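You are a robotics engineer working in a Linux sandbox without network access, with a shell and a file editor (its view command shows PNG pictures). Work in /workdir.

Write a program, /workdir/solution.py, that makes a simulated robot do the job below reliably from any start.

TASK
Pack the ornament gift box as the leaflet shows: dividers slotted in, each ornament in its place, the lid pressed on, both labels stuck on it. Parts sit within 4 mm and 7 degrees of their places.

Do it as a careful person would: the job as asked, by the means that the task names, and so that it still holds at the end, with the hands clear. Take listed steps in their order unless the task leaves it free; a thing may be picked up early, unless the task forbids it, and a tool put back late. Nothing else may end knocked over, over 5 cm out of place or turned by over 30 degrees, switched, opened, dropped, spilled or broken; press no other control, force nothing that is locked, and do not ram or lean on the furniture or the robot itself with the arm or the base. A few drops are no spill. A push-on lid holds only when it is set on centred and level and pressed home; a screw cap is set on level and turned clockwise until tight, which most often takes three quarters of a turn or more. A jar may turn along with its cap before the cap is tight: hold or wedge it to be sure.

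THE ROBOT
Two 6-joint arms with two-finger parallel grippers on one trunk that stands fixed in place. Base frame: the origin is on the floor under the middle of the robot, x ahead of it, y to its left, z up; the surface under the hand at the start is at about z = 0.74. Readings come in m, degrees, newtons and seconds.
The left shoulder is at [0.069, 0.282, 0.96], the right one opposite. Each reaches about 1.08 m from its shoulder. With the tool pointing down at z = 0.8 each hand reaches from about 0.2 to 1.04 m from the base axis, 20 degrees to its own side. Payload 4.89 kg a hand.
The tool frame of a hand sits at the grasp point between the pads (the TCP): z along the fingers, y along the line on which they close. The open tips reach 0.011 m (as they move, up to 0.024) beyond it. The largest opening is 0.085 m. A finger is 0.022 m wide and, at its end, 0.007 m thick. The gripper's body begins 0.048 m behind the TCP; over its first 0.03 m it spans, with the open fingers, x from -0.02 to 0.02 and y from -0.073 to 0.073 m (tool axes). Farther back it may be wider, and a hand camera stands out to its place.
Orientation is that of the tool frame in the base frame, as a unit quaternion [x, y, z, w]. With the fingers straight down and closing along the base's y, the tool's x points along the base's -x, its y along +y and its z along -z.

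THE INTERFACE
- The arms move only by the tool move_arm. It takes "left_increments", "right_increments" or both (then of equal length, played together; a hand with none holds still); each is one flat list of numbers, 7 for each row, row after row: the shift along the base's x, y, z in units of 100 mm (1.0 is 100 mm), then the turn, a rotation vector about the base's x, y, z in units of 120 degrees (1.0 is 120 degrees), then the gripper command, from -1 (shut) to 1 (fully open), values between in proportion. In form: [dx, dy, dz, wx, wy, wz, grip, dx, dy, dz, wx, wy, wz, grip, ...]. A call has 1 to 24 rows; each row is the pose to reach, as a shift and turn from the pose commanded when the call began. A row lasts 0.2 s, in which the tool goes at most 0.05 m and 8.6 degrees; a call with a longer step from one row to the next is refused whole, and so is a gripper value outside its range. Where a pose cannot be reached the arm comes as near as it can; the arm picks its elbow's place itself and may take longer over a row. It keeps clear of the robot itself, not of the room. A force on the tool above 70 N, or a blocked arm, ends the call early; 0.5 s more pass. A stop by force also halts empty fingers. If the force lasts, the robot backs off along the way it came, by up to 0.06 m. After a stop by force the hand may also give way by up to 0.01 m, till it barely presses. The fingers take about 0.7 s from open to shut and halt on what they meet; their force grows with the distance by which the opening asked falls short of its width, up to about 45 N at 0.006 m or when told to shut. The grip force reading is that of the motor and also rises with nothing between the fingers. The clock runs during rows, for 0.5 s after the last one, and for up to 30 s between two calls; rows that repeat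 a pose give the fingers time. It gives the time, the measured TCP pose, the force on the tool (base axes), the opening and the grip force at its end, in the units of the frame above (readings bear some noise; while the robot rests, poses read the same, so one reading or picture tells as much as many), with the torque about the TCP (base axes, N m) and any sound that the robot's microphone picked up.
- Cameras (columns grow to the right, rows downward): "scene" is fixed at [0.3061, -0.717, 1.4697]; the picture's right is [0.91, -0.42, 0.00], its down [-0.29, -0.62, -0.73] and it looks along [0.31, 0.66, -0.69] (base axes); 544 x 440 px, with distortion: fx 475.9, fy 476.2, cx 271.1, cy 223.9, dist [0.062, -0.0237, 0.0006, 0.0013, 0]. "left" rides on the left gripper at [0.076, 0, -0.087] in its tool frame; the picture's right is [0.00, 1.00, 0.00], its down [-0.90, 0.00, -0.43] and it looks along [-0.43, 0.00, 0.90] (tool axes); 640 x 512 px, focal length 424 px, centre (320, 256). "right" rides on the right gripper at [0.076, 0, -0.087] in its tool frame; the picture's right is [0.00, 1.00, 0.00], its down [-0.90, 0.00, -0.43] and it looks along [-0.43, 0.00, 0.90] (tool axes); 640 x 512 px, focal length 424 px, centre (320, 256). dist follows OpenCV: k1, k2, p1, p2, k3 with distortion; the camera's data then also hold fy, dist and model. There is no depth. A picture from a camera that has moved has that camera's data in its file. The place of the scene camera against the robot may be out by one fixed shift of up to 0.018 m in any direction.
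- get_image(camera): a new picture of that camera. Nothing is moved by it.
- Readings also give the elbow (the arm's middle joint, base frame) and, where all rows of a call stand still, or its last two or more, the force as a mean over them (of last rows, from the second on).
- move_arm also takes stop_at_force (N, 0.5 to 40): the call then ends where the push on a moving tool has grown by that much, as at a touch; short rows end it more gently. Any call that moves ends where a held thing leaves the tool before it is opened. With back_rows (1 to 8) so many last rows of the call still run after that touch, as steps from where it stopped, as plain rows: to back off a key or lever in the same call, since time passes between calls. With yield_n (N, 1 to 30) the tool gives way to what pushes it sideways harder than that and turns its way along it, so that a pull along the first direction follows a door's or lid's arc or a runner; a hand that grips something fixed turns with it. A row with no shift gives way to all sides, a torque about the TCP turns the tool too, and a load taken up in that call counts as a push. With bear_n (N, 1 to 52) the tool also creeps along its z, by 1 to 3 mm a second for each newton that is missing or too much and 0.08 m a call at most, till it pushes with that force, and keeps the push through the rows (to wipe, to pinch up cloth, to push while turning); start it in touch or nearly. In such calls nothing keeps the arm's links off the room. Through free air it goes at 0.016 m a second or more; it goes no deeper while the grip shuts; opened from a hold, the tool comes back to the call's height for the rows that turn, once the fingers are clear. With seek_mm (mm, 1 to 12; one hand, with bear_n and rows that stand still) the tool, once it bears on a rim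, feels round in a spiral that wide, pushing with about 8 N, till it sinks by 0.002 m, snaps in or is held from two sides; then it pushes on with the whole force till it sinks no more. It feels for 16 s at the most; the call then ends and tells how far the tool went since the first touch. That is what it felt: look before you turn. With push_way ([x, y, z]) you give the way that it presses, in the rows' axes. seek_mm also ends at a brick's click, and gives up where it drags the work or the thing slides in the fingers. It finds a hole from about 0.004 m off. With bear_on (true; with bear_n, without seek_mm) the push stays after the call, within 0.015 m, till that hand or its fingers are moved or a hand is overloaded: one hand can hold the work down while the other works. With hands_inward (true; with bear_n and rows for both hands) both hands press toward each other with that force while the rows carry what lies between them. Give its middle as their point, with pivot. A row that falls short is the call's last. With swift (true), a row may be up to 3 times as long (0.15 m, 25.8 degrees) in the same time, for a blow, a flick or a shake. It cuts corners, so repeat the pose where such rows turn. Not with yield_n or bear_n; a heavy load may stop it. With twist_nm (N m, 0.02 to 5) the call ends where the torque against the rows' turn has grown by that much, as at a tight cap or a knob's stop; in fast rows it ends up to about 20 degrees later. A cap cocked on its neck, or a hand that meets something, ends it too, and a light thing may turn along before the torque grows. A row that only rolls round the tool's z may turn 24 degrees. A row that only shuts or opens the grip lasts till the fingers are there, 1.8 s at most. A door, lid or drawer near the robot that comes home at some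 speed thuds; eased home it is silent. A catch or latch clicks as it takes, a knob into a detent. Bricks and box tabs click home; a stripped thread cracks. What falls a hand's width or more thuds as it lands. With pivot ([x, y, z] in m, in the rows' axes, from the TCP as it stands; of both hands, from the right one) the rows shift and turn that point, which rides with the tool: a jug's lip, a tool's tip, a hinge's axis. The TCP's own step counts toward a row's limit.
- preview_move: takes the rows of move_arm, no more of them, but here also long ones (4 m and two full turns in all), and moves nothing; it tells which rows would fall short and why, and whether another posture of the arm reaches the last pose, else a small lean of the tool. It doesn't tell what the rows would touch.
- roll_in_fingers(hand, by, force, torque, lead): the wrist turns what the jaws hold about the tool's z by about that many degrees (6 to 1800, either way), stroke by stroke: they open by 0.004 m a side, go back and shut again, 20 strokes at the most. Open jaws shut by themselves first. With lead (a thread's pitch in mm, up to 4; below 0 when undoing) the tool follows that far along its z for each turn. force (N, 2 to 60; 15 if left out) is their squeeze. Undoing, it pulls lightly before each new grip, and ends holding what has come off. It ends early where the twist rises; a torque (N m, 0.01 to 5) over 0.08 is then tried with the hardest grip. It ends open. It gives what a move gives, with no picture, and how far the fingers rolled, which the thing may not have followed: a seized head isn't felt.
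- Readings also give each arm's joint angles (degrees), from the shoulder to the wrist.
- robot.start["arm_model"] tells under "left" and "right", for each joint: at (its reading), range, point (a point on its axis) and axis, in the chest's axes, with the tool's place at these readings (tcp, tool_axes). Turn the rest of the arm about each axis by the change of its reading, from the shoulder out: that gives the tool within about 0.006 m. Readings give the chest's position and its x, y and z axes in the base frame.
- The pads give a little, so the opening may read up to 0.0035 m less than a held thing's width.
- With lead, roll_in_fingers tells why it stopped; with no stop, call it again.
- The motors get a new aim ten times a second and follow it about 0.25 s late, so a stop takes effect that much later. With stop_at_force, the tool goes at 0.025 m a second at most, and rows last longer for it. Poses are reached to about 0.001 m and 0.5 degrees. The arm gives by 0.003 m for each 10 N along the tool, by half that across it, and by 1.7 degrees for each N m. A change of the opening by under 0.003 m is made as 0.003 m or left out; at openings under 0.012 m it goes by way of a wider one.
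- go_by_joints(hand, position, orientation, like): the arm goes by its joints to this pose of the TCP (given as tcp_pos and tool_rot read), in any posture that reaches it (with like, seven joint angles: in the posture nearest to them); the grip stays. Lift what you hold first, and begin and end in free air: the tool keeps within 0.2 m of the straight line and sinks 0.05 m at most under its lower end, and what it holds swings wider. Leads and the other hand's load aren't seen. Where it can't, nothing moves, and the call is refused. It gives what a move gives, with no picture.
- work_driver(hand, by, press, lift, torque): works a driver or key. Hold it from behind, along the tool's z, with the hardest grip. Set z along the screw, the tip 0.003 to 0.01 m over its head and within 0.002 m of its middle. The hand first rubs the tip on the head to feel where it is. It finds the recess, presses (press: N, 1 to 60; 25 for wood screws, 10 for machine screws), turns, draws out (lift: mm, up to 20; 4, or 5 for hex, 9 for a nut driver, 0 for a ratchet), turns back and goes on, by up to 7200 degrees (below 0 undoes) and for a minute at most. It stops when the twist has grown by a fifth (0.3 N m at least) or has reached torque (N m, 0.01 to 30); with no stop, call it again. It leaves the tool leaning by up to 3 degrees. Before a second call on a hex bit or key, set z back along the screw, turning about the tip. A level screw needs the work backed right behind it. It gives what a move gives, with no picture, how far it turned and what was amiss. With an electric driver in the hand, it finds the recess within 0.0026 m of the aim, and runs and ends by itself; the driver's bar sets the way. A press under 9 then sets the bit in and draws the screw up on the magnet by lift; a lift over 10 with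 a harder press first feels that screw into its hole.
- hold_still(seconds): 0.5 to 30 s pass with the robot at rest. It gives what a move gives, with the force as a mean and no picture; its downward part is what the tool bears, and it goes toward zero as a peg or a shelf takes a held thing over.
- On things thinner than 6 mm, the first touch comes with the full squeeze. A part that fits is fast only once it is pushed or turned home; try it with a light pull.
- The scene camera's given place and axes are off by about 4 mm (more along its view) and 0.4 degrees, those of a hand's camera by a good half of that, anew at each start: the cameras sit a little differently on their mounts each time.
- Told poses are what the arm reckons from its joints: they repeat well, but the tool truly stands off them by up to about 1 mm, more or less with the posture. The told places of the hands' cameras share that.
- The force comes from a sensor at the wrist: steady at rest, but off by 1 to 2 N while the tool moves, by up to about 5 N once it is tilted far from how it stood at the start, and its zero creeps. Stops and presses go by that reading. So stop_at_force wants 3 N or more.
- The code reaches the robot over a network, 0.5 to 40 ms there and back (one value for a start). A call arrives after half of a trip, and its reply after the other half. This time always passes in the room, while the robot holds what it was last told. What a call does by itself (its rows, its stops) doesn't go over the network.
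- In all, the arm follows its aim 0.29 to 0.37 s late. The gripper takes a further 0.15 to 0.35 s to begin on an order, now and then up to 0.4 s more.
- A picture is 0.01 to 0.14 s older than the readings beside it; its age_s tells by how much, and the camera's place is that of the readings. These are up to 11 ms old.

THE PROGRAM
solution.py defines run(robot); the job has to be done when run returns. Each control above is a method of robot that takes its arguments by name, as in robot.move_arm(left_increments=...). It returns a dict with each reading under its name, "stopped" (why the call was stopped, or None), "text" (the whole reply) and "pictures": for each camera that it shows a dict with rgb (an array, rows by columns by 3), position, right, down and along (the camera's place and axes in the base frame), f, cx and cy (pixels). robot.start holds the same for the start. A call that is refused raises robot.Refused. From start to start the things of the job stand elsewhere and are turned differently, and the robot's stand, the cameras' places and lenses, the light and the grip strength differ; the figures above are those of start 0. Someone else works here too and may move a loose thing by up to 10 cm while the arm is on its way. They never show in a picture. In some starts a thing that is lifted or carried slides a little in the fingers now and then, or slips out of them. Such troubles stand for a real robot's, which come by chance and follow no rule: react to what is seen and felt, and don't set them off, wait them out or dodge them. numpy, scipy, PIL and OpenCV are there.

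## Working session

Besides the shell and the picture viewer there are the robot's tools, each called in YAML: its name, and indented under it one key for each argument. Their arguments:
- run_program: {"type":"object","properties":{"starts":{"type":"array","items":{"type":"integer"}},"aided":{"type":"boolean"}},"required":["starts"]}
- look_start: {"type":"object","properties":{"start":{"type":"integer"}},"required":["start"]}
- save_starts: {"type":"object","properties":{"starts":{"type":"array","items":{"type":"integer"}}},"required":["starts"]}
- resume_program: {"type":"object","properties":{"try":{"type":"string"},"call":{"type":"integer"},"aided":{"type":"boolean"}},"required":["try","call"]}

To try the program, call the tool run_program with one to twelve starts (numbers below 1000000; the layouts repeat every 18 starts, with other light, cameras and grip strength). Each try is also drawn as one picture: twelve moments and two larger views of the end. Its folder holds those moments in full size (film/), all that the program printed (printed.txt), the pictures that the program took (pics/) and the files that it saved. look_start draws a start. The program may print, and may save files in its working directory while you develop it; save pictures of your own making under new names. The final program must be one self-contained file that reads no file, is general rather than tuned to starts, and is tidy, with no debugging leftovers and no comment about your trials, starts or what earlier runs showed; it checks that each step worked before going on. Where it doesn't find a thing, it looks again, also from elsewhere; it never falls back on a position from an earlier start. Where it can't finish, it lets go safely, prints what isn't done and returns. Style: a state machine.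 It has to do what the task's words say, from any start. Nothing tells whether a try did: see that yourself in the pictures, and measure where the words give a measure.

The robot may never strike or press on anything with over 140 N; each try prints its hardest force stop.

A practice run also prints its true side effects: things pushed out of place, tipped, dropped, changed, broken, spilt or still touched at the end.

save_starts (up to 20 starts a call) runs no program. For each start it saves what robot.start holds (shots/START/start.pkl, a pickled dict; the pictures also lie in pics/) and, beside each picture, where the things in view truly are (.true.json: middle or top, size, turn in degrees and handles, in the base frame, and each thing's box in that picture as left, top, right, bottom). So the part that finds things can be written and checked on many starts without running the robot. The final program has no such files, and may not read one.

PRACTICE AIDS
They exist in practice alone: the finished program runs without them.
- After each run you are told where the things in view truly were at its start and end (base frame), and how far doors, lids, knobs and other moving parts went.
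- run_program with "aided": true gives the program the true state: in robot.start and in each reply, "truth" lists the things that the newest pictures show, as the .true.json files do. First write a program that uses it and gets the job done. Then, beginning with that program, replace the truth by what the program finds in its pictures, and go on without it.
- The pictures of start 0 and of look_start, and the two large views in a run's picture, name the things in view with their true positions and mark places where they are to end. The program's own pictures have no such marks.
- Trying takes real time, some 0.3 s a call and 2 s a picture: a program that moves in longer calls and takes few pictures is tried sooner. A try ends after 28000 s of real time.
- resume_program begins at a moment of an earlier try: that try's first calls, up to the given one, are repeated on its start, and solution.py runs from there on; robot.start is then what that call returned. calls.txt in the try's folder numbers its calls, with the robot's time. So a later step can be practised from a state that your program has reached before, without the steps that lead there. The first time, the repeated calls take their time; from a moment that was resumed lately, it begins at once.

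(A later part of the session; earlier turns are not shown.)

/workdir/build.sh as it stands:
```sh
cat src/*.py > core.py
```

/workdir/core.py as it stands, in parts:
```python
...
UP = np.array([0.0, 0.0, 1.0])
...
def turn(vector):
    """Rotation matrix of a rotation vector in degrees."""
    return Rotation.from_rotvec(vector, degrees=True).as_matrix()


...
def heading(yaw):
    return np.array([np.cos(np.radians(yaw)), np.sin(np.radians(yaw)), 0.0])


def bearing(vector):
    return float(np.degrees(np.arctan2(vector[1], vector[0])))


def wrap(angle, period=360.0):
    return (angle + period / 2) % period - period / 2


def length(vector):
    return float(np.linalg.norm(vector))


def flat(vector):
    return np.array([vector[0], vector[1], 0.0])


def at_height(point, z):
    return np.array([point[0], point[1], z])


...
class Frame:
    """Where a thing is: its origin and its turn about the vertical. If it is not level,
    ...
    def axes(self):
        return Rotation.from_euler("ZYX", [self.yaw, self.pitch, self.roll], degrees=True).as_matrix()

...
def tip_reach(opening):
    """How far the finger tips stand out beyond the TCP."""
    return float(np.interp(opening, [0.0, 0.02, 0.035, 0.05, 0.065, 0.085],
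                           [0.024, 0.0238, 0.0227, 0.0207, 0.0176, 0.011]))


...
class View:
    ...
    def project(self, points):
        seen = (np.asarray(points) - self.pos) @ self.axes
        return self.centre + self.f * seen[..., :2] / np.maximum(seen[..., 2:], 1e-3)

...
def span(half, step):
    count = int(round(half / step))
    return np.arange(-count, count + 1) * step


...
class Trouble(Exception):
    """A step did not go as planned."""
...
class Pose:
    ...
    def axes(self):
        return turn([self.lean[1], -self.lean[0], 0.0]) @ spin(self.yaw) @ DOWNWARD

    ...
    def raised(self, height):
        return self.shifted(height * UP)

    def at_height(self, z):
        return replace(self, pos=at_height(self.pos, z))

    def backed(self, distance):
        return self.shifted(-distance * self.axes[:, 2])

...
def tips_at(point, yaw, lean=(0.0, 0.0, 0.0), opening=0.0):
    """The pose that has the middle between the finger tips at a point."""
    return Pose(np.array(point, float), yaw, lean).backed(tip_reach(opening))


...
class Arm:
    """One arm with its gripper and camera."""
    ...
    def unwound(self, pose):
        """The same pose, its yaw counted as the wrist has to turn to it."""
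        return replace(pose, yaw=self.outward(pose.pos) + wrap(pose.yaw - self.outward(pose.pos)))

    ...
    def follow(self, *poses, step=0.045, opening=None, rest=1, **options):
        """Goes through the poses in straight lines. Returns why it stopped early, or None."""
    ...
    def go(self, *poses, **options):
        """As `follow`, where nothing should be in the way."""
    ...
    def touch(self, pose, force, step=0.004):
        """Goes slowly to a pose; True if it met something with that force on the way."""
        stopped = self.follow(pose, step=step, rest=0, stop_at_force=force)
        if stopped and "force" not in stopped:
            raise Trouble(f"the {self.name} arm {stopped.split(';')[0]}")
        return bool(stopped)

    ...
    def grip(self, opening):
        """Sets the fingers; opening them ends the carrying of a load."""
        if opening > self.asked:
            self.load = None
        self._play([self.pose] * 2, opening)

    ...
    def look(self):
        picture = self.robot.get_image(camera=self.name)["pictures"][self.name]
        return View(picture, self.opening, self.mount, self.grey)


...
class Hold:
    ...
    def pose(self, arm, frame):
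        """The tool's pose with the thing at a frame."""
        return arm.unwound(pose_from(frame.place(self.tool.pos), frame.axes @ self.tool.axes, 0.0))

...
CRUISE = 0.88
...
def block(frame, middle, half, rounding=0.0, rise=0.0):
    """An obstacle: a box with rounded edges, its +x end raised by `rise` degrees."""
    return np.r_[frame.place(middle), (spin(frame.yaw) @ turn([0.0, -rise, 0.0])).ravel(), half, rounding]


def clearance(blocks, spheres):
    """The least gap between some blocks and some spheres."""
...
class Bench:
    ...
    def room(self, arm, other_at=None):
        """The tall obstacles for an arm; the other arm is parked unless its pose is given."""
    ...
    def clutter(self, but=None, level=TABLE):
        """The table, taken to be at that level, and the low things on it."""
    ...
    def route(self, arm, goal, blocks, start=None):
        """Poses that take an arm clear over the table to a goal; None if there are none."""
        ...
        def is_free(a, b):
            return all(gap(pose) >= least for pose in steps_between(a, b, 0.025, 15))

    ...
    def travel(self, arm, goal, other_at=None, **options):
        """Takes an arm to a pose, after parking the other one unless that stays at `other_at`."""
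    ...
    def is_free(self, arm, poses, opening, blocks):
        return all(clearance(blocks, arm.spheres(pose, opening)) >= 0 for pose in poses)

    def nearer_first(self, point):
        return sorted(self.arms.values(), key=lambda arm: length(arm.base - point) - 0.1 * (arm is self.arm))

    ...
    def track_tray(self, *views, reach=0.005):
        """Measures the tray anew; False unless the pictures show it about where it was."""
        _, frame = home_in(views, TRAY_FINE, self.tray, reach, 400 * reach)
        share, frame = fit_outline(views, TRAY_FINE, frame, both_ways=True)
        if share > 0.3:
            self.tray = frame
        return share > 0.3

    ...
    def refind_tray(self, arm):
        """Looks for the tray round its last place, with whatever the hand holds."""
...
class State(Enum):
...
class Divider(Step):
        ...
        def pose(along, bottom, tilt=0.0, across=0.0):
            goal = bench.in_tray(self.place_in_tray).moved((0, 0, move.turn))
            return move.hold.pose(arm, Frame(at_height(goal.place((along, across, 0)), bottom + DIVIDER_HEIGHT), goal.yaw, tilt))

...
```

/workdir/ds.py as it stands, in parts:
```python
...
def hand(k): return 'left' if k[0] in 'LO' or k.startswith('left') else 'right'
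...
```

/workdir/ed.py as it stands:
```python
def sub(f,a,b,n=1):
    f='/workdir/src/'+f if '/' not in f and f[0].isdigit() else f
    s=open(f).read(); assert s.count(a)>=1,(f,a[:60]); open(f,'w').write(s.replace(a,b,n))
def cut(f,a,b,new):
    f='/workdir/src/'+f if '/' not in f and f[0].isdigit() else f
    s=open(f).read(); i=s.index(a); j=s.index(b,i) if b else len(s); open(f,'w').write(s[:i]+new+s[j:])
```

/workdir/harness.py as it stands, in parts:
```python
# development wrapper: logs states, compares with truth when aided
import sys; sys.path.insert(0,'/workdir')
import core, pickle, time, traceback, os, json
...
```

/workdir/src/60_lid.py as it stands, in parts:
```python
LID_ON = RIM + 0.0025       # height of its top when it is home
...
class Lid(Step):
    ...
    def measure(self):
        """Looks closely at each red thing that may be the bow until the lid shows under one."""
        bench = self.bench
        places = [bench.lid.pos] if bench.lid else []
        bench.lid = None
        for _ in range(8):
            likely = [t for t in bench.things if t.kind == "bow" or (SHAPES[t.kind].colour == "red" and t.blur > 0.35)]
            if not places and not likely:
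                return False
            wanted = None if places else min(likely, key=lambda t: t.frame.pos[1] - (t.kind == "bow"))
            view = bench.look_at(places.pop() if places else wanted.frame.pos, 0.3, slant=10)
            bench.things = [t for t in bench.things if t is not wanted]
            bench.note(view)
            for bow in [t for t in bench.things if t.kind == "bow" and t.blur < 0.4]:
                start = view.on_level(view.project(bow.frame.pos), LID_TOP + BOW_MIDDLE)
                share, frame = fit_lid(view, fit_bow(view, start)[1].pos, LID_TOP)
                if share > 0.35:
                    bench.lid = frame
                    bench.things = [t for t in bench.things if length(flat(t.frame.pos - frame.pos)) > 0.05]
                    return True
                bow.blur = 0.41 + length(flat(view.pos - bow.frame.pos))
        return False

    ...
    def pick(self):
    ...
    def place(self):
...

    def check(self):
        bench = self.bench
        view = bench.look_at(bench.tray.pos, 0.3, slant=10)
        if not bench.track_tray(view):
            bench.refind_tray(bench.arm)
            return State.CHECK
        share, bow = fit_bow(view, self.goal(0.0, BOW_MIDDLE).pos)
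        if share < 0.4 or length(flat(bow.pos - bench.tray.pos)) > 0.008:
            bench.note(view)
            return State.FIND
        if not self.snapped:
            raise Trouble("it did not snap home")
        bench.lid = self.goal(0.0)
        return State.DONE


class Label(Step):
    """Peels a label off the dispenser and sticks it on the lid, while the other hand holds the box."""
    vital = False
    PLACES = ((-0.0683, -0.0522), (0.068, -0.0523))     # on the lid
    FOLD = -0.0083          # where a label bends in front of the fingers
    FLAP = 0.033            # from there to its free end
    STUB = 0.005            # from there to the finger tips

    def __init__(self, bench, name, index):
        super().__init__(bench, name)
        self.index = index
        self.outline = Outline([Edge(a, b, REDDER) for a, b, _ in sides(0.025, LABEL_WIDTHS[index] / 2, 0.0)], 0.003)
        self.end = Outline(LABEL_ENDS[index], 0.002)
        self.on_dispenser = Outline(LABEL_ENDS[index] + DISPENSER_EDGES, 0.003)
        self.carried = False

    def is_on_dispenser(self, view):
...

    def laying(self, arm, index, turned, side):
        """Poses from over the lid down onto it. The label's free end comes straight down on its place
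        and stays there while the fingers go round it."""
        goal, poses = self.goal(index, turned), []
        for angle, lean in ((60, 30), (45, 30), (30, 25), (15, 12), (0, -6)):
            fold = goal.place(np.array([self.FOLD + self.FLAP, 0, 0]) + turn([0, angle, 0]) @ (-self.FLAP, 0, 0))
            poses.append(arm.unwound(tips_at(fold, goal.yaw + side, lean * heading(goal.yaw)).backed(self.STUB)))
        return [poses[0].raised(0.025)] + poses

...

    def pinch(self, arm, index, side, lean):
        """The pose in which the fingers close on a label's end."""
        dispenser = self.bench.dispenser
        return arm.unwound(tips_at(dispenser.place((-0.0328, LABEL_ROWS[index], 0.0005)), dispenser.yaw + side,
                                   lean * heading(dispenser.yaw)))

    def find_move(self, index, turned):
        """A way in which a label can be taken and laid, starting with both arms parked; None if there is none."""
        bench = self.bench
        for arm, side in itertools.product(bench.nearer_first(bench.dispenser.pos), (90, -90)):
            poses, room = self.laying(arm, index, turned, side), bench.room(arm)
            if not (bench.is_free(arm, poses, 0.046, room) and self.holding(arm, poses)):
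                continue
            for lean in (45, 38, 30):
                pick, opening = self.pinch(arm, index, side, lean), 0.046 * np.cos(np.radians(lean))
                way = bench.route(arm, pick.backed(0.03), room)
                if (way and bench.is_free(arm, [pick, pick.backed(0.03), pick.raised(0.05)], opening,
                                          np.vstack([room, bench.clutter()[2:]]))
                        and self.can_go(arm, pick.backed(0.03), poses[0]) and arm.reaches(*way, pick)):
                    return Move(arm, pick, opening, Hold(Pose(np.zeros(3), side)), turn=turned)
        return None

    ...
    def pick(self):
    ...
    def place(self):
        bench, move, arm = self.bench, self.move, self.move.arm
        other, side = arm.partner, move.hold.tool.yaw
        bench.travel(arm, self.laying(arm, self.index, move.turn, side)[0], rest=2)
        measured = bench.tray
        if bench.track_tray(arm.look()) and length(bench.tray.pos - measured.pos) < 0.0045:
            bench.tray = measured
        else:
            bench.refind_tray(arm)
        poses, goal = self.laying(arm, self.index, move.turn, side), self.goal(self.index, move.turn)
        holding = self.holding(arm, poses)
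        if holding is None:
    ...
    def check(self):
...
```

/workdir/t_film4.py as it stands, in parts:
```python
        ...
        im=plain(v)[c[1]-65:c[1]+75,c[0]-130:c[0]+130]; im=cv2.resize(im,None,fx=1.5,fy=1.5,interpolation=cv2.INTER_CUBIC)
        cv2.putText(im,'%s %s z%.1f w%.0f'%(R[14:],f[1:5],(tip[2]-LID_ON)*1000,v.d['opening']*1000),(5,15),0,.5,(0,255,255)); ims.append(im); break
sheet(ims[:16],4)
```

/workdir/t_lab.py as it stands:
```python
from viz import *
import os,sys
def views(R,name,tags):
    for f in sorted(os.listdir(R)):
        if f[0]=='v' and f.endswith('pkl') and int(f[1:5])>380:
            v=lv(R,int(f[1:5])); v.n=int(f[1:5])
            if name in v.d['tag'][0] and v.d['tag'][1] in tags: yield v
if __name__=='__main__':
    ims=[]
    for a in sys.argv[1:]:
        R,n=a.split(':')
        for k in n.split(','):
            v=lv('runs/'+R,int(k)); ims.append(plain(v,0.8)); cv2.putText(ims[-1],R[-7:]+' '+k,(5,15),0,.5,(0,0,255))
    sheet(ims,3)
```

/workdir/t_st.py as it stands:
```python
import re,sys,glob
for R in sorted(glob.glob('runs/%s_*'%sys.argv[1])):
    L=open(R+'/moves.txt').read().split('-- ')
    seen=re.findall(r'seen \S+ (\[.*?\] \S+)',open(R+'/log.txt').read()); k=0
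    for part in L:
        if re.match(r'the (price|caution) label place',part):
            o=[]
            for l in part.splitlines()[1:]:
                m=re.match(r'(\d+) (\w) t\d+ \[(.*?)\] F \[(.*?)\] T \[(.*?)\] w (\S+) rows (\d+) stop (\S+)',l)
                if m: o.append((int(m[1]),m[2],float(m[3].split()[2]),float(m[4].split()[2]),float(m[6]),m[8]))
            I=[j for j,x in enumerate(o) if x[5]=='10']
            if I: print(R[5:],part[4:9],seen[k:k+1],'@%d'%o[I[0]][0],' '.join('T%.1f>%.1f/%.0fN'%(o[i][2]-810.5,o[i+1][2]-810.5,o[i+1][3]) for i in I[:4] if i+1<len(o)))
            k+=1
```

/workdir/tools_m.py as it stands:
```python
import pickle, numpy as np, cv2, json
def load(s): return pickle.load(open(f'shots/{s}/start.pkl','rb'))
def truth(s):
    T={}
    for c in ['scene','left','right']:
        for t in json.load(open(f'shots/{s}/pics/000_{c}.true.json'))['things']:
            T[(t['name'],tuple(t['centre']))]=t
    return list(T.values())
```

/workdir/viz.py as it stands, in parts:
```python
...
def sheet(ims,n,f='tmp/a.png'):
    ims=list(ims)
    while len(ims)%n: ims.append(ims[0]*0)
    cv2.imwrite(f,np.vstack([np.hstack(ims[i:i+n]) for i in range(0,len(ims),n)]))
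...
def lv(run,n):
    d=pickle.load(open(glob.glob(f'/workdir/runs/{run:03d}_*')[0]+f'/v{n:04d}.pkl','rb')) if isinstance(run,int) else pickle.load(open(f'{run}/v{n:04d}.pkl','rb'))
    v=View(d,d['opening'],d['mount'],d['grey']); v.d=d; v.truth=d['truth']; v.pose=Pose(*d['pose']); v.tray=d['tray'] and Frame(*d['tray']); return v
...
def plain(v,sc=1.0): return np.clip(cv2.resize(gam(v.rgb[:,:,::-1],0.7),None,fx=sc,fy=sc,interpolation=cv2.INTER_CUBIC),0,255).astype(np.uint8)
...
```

resume_program:
  try: "069_start33"
  call: 64
  aided: true

```text
start 33: the program ran to its end; ended at 366 s after 178 calls; force stops 0; side effects: none; picture: runs/071_start33/film.png
truly, at the start (base frame, m): large kraft tray middle [0.439, -0.077, 0.762], turned -38.0 degrees; long divider middle [0.659, -0.115, 0.764], turned -108.0 degrees; short divider middle [0.691, -0.126, 0.764], turned -108.0 degrees; short divider middle [0.724, -0.136, 0.764], turned -108.0 degrees; red bauble middle [0.832, 0.32, 0.76], turned -126.0 degrees; red bauble middle [0.717, 0.253, 0.764], turned -145.0 degrees; gold bauble middle [0.642, 0.077, 0.76], turned 90.0 degrees; gold bauble middle [0.475, 0.136, 0.764], turned 177.0 degrees; red yarn ball middle [0.422, 0.118, 0.756], turned -95.0 degrees; red yarn ball middle [0.494, 0.358, 0.76], turned -119.0 degrees; gilded pine cone middle [0.623, 0.32, 0.759], turned 180.0 degrees; gilded pine cone middle [0.623, 0.2, 0.759], turned 0.0 degrees; berry sprig middle [0.679, 0.396, 0.757], turned -125.0 degrees; cinnamon bundle middle [0.832, 0.26, 0.752], turned -177.0 degrees; cinnamon bundle middle [0.682, 0.15, 0.756], turned 5.0 degrees; striped price label middle [0.535, -0.263, 0.78], turned -37.0 degrees
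truly, at the end (base frame, m): large kraft tray middle [0.44, -0.078, 0.762], turned -38.0 degrees; long divider middle [0.659, -0.115, 0.764], turned -108.0 degrees; short divider middle [0.691, -0.126, 0.764], turned -108.0 degrees; short divider middle [0.724, -0.136, 0.764], turned -108.0 degrees; red bauble middle [0.832, 0.32, 0.76], turned -126.0 degrees; red bauble middle [0.717, 0.253, 0.764], turned -145.0 degrees; gold bauble middle [0.642, 0.077, 0.76], turned 90.0 degrees; gold bauble middle [0.475, 0.136, 0.764], turned 177.0 degrees; red yarn ball middle [0.422, 0.118, 0.756], turned -95.0 degrees; red yarn ball middle [0.494, 0.358, 0.76], turned -119.0 degrees; gilded pine cone middle [0.623, 0.32, 0.759], turned 180.0 degrees; gilded pine cone middle [0.623, 0.2, 0.759], turned 0.0 degrees; berry sprig middle [0.679, 0.396, 0.757], turned -125.0 degrees; cinnamon bundle middle [0.832, 0.26, 0.752], turned -177.0 degrees; cinnamon bundle middle [0.682, 0.15, 0.756], turned 5.0 degrees; striped price label middle [0.524, -0.08, 0.786], turned 142.0 degrees
Not done: the caution label (it seems to be 14 mm and 0 degrees off its place)
calls 242 pics 72 t 366.0
```

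```bash
cd /workdir && python3 t_st.py 071; python3 - <<'E'
import sys; sys.path.insert(0,'/workdir')
from t_lab import *
R='runs/071_start33'; ims=[]
for name in ('price','caution'):
  k=0
  for f in sorted(os.listdir(R)):
    if f[0]=='v' and f.endswith('pkl'):
        v=lv(R,int(f[1:5]))
        if name not in v.d['tag'][0] or v.d['tag'][1]!='place' or v.pose.pos[2]>.83: continue
        tip=v.pose.pos+v.pose.axes[:,2]*tip_reach(v.d['opening']); c=v.project(tip).astype(int)
        im=plain(v)[c[1]-55:c[1]+55,c[0]-130:c[0]+130]; im=cv2.resize(im,None,fx=2,fy=2,interpolation=cv2.INTER_CUBIC)
        cv2.putText(im,'%s z%.1f w%.0f'%(f[1:5],(tip[2]-LID_ON)*1000,v.d['opening']*1000),(5,15),0,.5,(0,255,255)); ims.append(im); k+=1
        if k==6: break
sheet(ims,3)
E
```

```text
071_start33 price ['[1.1 2.2 0. ] 0.0'] @91 T0.3>-0.4/15N T0.8>0.2/17N T1.0>0.2/17N T-1.0>-1.5/17N
071_start33 cauti ['[13.9  1.1  0. ] -0.5'] @178 T0.8>-0.5/13N T0.7>0.0/17N T1.0>0.0/18N T-1.2>-1.7/18N
```

View /workdir/tmp/a.png

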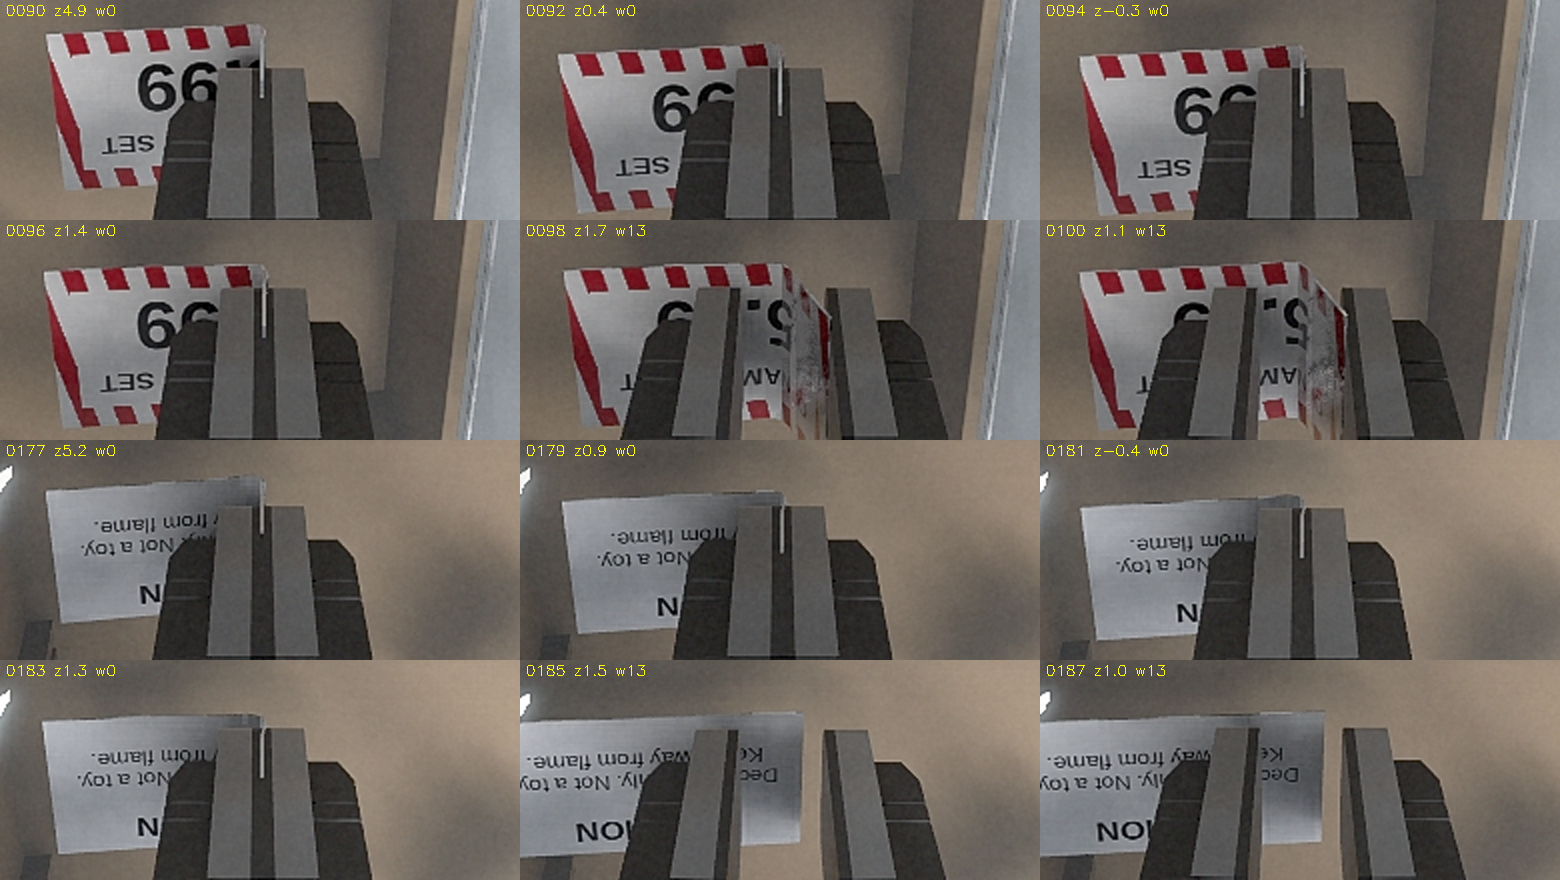

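```bash
cd /workdir; cat t_lm.py off.py; ls -d runs/*/ | tr -d '/' | sed 's/runs//' | while read r; do [ -f runs/$r/state17.pkl ] && echo -n "$r "; done; echo; for s in $(seq 0 17); do ls -d runs/*_start$s runs/*_start$((s+18)) 2>/dev/null | while read r; do [ -f $r/state01.pkl -o -f $r/state16.pkl ] && echo $r; done | tail -1; done | tr '\n' ' '
```

```text
from off import *
import sys,time
Arm.reaches=lambda *a:True
for R in sys.argv[1:]:
    if not os.path.exists(R+'/state17.pkl') if (os:=__import__('os')) else 0: continue
    b=bench(R,17); b.arm=b.arms['right']; o=R[5:]+' tray %s %d disp %s %d'%(b.tray.pos[:2],b.tray.yaw,b.dispenser.pos[:2],b.dispenser.yaw); t=time.time()
    st=Label(b,'x',0)
    for turned in (0,180):
        o+=' |'
        for idx in (0,1):
            m=st.find_move(idx,turned)
            o+=' '+('%s%d/%d'%(m.arm.name[0],length(m.pick.lean)+.1,length(st.holding(m.arm,st.laying(m.arm,idx,turned,m.hold.tool.yaw)).lean)+.1) if m else '--')
    print(o,'%.0fs'%(time.time()-t),flush=True)
from viz import *
import tools_m
KIND={'red bauble':'red','gold bauble':'gold','red yarn ball':'yarn','gilded pine cone':'cone','berry sprig':'sprig','cinnamon bundle':'cinnamon'}
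class Fake:
    def __init__(s,st=0): s.start=tools_m.load(st)
def bench(run,i):
    b=Bench(Fake()); d=pickle.load(open(f'{run}/state{i:02d}.pkl','rb')); d.pop('n')
    for n,(m,g,ask,p) in d.pop('arms').items(): a=b.arms[n]; a.mount,a.grey,a.asked=m,g,.085; a.pose=a.park
    b.arm=b.arms[d.pop('arm')]; b.racked=[r for r in RACK if r in d['racked']]; d.pop('racked'); b.__dict__.update(d)
    b.slotted=[(s.half,s.place_in_tray) for s in agenda(b)[1:min(i,4)]]
    return b
def worst(blocks,sph):
    if sph is None: return None
    local = (sph[:, :3] - blocks[:, None, :3]) @ blocks[:, 3:12].reshape(-1, 3, 3)
    beyond = np.abs(local) - blocks[:, None, 12:15]
    d = np.linalg.norm(np.maximum(beyond, 0), axis=-1) + np.minimum(beyond.max(-1), 0)- blocks[:, 15:] - sph[:, 3]
    i,j=np.unravel_index(d.argmin(),d.shape); return round(d.min()*1000,1),'blk',blocks[i][[0,1,2,12,13,14,15]],'sph',j,sph[j]
043_start7 044_start6 044_start7 049_start6 051_start6 052_start1 052_start2 052_start4 052_start5 052_start8 055_start2 056_start2 061_start17 061_start3 061_start9 062_start18 062_start24 062_start25 062_start29 062_start30 062_start31 062_start32 065_start18 065_start2 065_start24 065_start30 065_start31 065_start32 066_start18 067_start18 067_start2 067_start24 067_start3 067_start30 067_start31 067_start32 068_start24 069_start15 069_start16 069_start2 069_start24 069_start3 069_start31 069_start32 069_start33 070_start16 071_start33 
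runs/067_start18 runs/052_start1 runs/069_start2 runs/069_start3 runs/057_start4 runs/052_start5 runs/069_start24 runs/062_start25 runs/052_start8 runs/061_start9 runs/062_start28 runs/067_start29 runs/067_start30 runs/069_start31 runs/069_start32 runs/070_start15 runs/070_start16 runs/061_start17 
```

```bash
cd /workdir && python3 - <<'E'
from ed import *
F='src/60_lid.py'
sub(F,'''"""Peels a label off the dispenser and sticks it on the lid, while the other hand holds the box."""''','''"""Peels a label off the dispenser and lays it on the lid, where the other hand holds it down as it is let go."""''')
sub(F,'''    STUB = 0.005            # from there to the finger tips
''','''    STUB = 0.005            # from there to the finger tips
    LET_GO = 0.016          # the opening that frees it
''')
cut(F,"    def laying(self, arm","    def pinch(self, arm",'''    def laying(self, arm, goal, side):
        """Poses from over the lid down to it. The label's free end comes straight down on its place
        and stays there while the fingers go round it, until that end lies flat."""
        poses = []
        for angle in (60, 45, 30, 18, 9):
            fold = goal.place(np.array([self.FOLD + self.FLAP, 0, 0]) + turn([0, angle, 0]) @ (-self.FLAP, 0, 0))
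            poses.append(arm.unwound(tips_at(fold, goal.yaw + side, 30 * heading(goal.yaw)).backed(self.STUB)))
        return [poses[0].raised(0.025)] + poses

    def holding(self, arm, goal, laid):
        """The pose in which the other hand has a finger tip's edge on the free end, clear of this hand."""
        bench, other = self.bench, arm.partner
        body = np.vstack([arm.spheres(laid.backed(distance), opening)
                          for distance, opening in ((0.0, 0.0), (0.0, self.LET_GO), (0.04, self.LET_GO))])
        blocks = np.vstack([bench.room(other, laid), bench.clutter()[2:], block(bench.lid, (0, 0, 0), (0, 0, 0), 0.026)])
        choices = []
        for lean, way, twist in itertools.product((25, 35, 45), goal.yaw + 180 + span(90, 22.5), (0, 90, 180, 270)):
            to_middle = turn(-lean * heading(way + 90)) @ heading(way) * (0.0065 if twist % 180 else 0.011)
            pose = other.unwound(tips_at(goal.place((0.0175, 0, 0)) + to_middle, way + twist, lean * heading(way)))
            spheres = [other.spheres(p, 0.0) for p in (pose, pose.raised(0.012), pose.raised(0.012).backed(0.04))]
            if all(s is not None for s in spheres):
                spheres = np.vstack(spheres)
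                between = np.linalg.norm(spheres[:, None, :3] - body[:, :3], axis=-1) - spheres[:, 3:] - body[:, 3]
                choices.append((-min(between.min(), clearance(blocks, spheres)), len(choices), pose))
        for gap, _, pose in sorted(choices)[:12]:
            if gap < 0 and bench.route(other, pose.raised(0.012).backed(0.04), np.vstack([blocks, bench.clutter()]), other.park):
                return pose
        return None

''')
sub(F,'''            poses, room = self.laying(arm, index, turned, side), bench.room(arm)
            if not (bench.is_free(arm, poses, 0.046, room) and self.holding(arm, poses)):
''','''            poses, room = self.laying(arm, goal, side), bench.room(arm)
            if not (bench.is_free(arm, poses + self.pressing(arm, goal, side), 0.033, room)
                    and self.holding(arm, goal, poses[-1])):
''')
sub(F,'''        bench = self.bench
        for arm, side in itertools.product(bench.nearer_first(bench.dispenser.pos), (90, -90)):''','''        bench, goal = self.bench, self.goal(index, turned)
        for arm, side in itertools.product(bench.nearer_first(bench.dispenser.pos), (90, -90)):''')
sub(F,'''    def pinch(self, arm''','''    def pressing(self, arm, goal, side):
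        """Poses just over the label for each opening with which it is pressed on."""
        return [arm.unwound(tips_at(goal.pos + 0.008 * UP, goal.yaw + side, opening=opening)) for opening in self.PRESSES]

    def pinch(self, arm''')
sub(F,'''    LET_GO = 0.016          # the opening that frees it
''','''    LET_GO = 0.016          # the opening that frees it
    PRESSES = (0.033, 0.016, 0.0)       # openings at which the finger tips together cover its length
''')
cut(F,"        bench.travel(arm, self.laying(arm, self.index, move.turn, side)[0], rest=2)","    def check(self):\n        bench = self.bench\n        if bench.label_turn",'''        bench.travel(arm, self.laying(arm, self.goal(self.index, move.turn), side)[0], rest=2)
        measured = bench.tray
        if bench.track_tray(arm.look()) and length(bench.tray.pos - measured.pos) < 0.0045:
            bench.tray = measured
        else:
            bench.refind_tray(arm)
        goal = self.goal(self.index, move.turn)
        poses = self.laying(arm, goal, side)
        holding = self.holding(arm, goal, poses[-1])
        if holding is None:
            raise Trouble("the other hand cannot hold it down")
        bench.travel(arm, poses[0])
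        arm.go(poses[1].raised(0.006), step=0.01, rest=0)
        arm.go(*poses[1:], step=0.003)
        bench.travel(other, holding.raised(0.012).backed(0.04), arm.pose, opening=0.0)
        other.go(holding.raised(0.012), step=0.008, rest=3)
        self.press(other)
        self.carried = False
        arm.grip(self.LET_GO)
        arm.go(arm.pose.backed(0.04), step=0.003)
        other.follow(holding.raised(0.012), step=0.003, rest=0)
        other.go(other.pose.backed(0.04), step=0.01, rest=0)
        for pose, opening in zip(self.pressing(arm, goal, side), self.PRESSES):
            if opening == self.PRESSES[0]:
                bench.travel(arm, pose.raised(0.02), opening=opening)
            arm.go(pose, opening=opening, rest=4)
            self.press(arm)
            arm.follow(pose, step=0.003, rest=0)
        arm.go(arm.pose.at_height(CRUISE))
        return State.CHECK

    def press(self, arm):
        """Leans the finger tips on what is under them, with some 15 N."""
        if not arm.touch(arm.pose.raised(-0.02), 8, step=0.002):
            raise Trouble("the fingers did not meet the lid")
        arm.follow(arm.pose.raised(-0.0065), step=0.0015, rest=4)

''')
E
sh build.sh; cat > t_lm.py <<'E'
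from off import *
import sys,time,os
Arm.reaches=lambda *a:True
for R in sys.argv[1:]:
    R='runs/'+R; i=17 if os.path.exists(R+'/state17.pkl') else 16
    if not os.path.exists(R+'/state%d.pkl'%i): continue
    b=bench(R,i); b.arm=b.arms['right']; b.things=[]; b.lid=Frame(at_height(b.tray.pos,LID_ON),b.tray.yaw); o='%-12s'%R[5:]+' tray %s %d'%(b.tray.pos[:2].round(2),b.tray.yaw); t=time.time()
    st=Label(b,'x',0)
    for turned in (0,180):
        o+=' |'
        for idx in (0,1):
            m=st.find_move(idx,turned)
            if m:
                g=st.goal(idx,turned); laid=st.laying(m.arm,g,m.hold.tool.yaw)[-1]; h=st.holding(m.arm,g,laid)
                o+=' %s%d/%d,w%d,t%d'%(m.arm.name[0],length(m.pick.lean)+.1,length(h.lean)+.1,wrap(bearing(h.lean)-g.yaw-180),wrap(h.yaw-bearing(h.lean)))
            else: o+=' --'
    print(o,'%.0fs'%(time.time()-t),flush=True)
E
L="067_start18 052_start1 069_start2 069_start3 052_start4 052_start5 069_start24 062_start25 052_start8"; M="061_start9 062_start28 067_start29 067_start30 069_start31 069_start32 069_start15 070_start16 061_start17"; python3 t_lm.py $L > tmp/o1 & python3 t_lm.py $M > tmp/o2; wait; cat tmp/o1 tmp/o2
```

```text
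067_start18  tray [ 0.68 -0.02] 86 | -- -- | -- -- 7s
052_start1   tray [ 0.71 -0.04] 88 | -- -- | -- -- 6s
069_start2   tray [0.46 0.02] 174 | -- -- | -- -- 9s
069_start3   tray [ 0.44 -0.06] 94 | -- -- | -- -- 8s
052_start4   tray [ 0.56 -0.  ] 46 | -- -- | -- -- 7s
061_start9   tray [ 0.58 -0.05] 1 | -- -- | -- -- 10s
062_start28  tray [ 0.52 -0.01] 123 | -- -- | -- -- 7s
067_start29  tray [ 0.42 -0.06] 175 | -- -- | -- -- 9sTraceback (most recent call last):
  File "/workdir/t_lm.py", line 12, in <module>
    m=st.find_move(idx,turned)
  File "/workdir/core.py", line 2339, in find_move
    and self.holding(arm, goal, poses[-1])):
        ~~~~~~~~~~~~^^^^^^^^^^^^^^^^^^^^^^
  File "/workdir/core.py", line 2306, in holding
    body = np.vstack([arm.spheres(laid.backed(distance), opening)
                      for distance, opening in ((0.0, 0.0), (0.0, self.LET_GO), (0.04, self.LET_GO))])
    return _nx.concatenate(arrs, 0, dtype=dtype, casting=casting)
           ~~~~~~~~~~~~~~~^^^^^^^^^^^^^^^^^^^^^^^^^^^^^^^^^^^^^^^
ValueError: all the input array dimensions except for the concatenation axis must match exactly, but along dimension 1, the array at index 0 has size 4 and the array at index 2 has size 1
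Traceback (most recent call last):
  File "/workdir/t_lm.py", line 12, in <module>
    m=st.find_move(idx,turned)
  File "/workdir/core.py", line 2339, in find_move
    and self.holding(arm, goal, poses[-1])):
        ~~~~~~~~~~~~^^^^^^^^^^^^^^^^^^^^^^
  File "/workdir/core.py", line 2306, in holding
    body = np.vstack([arm.spheres(laid.backed(distance), opening)
ValueError: all the input array dimensions except for the concatenation axis must match exactly, but along dimension 1, the array at index 0 has size 4 and the array at index 2 has size 1
```

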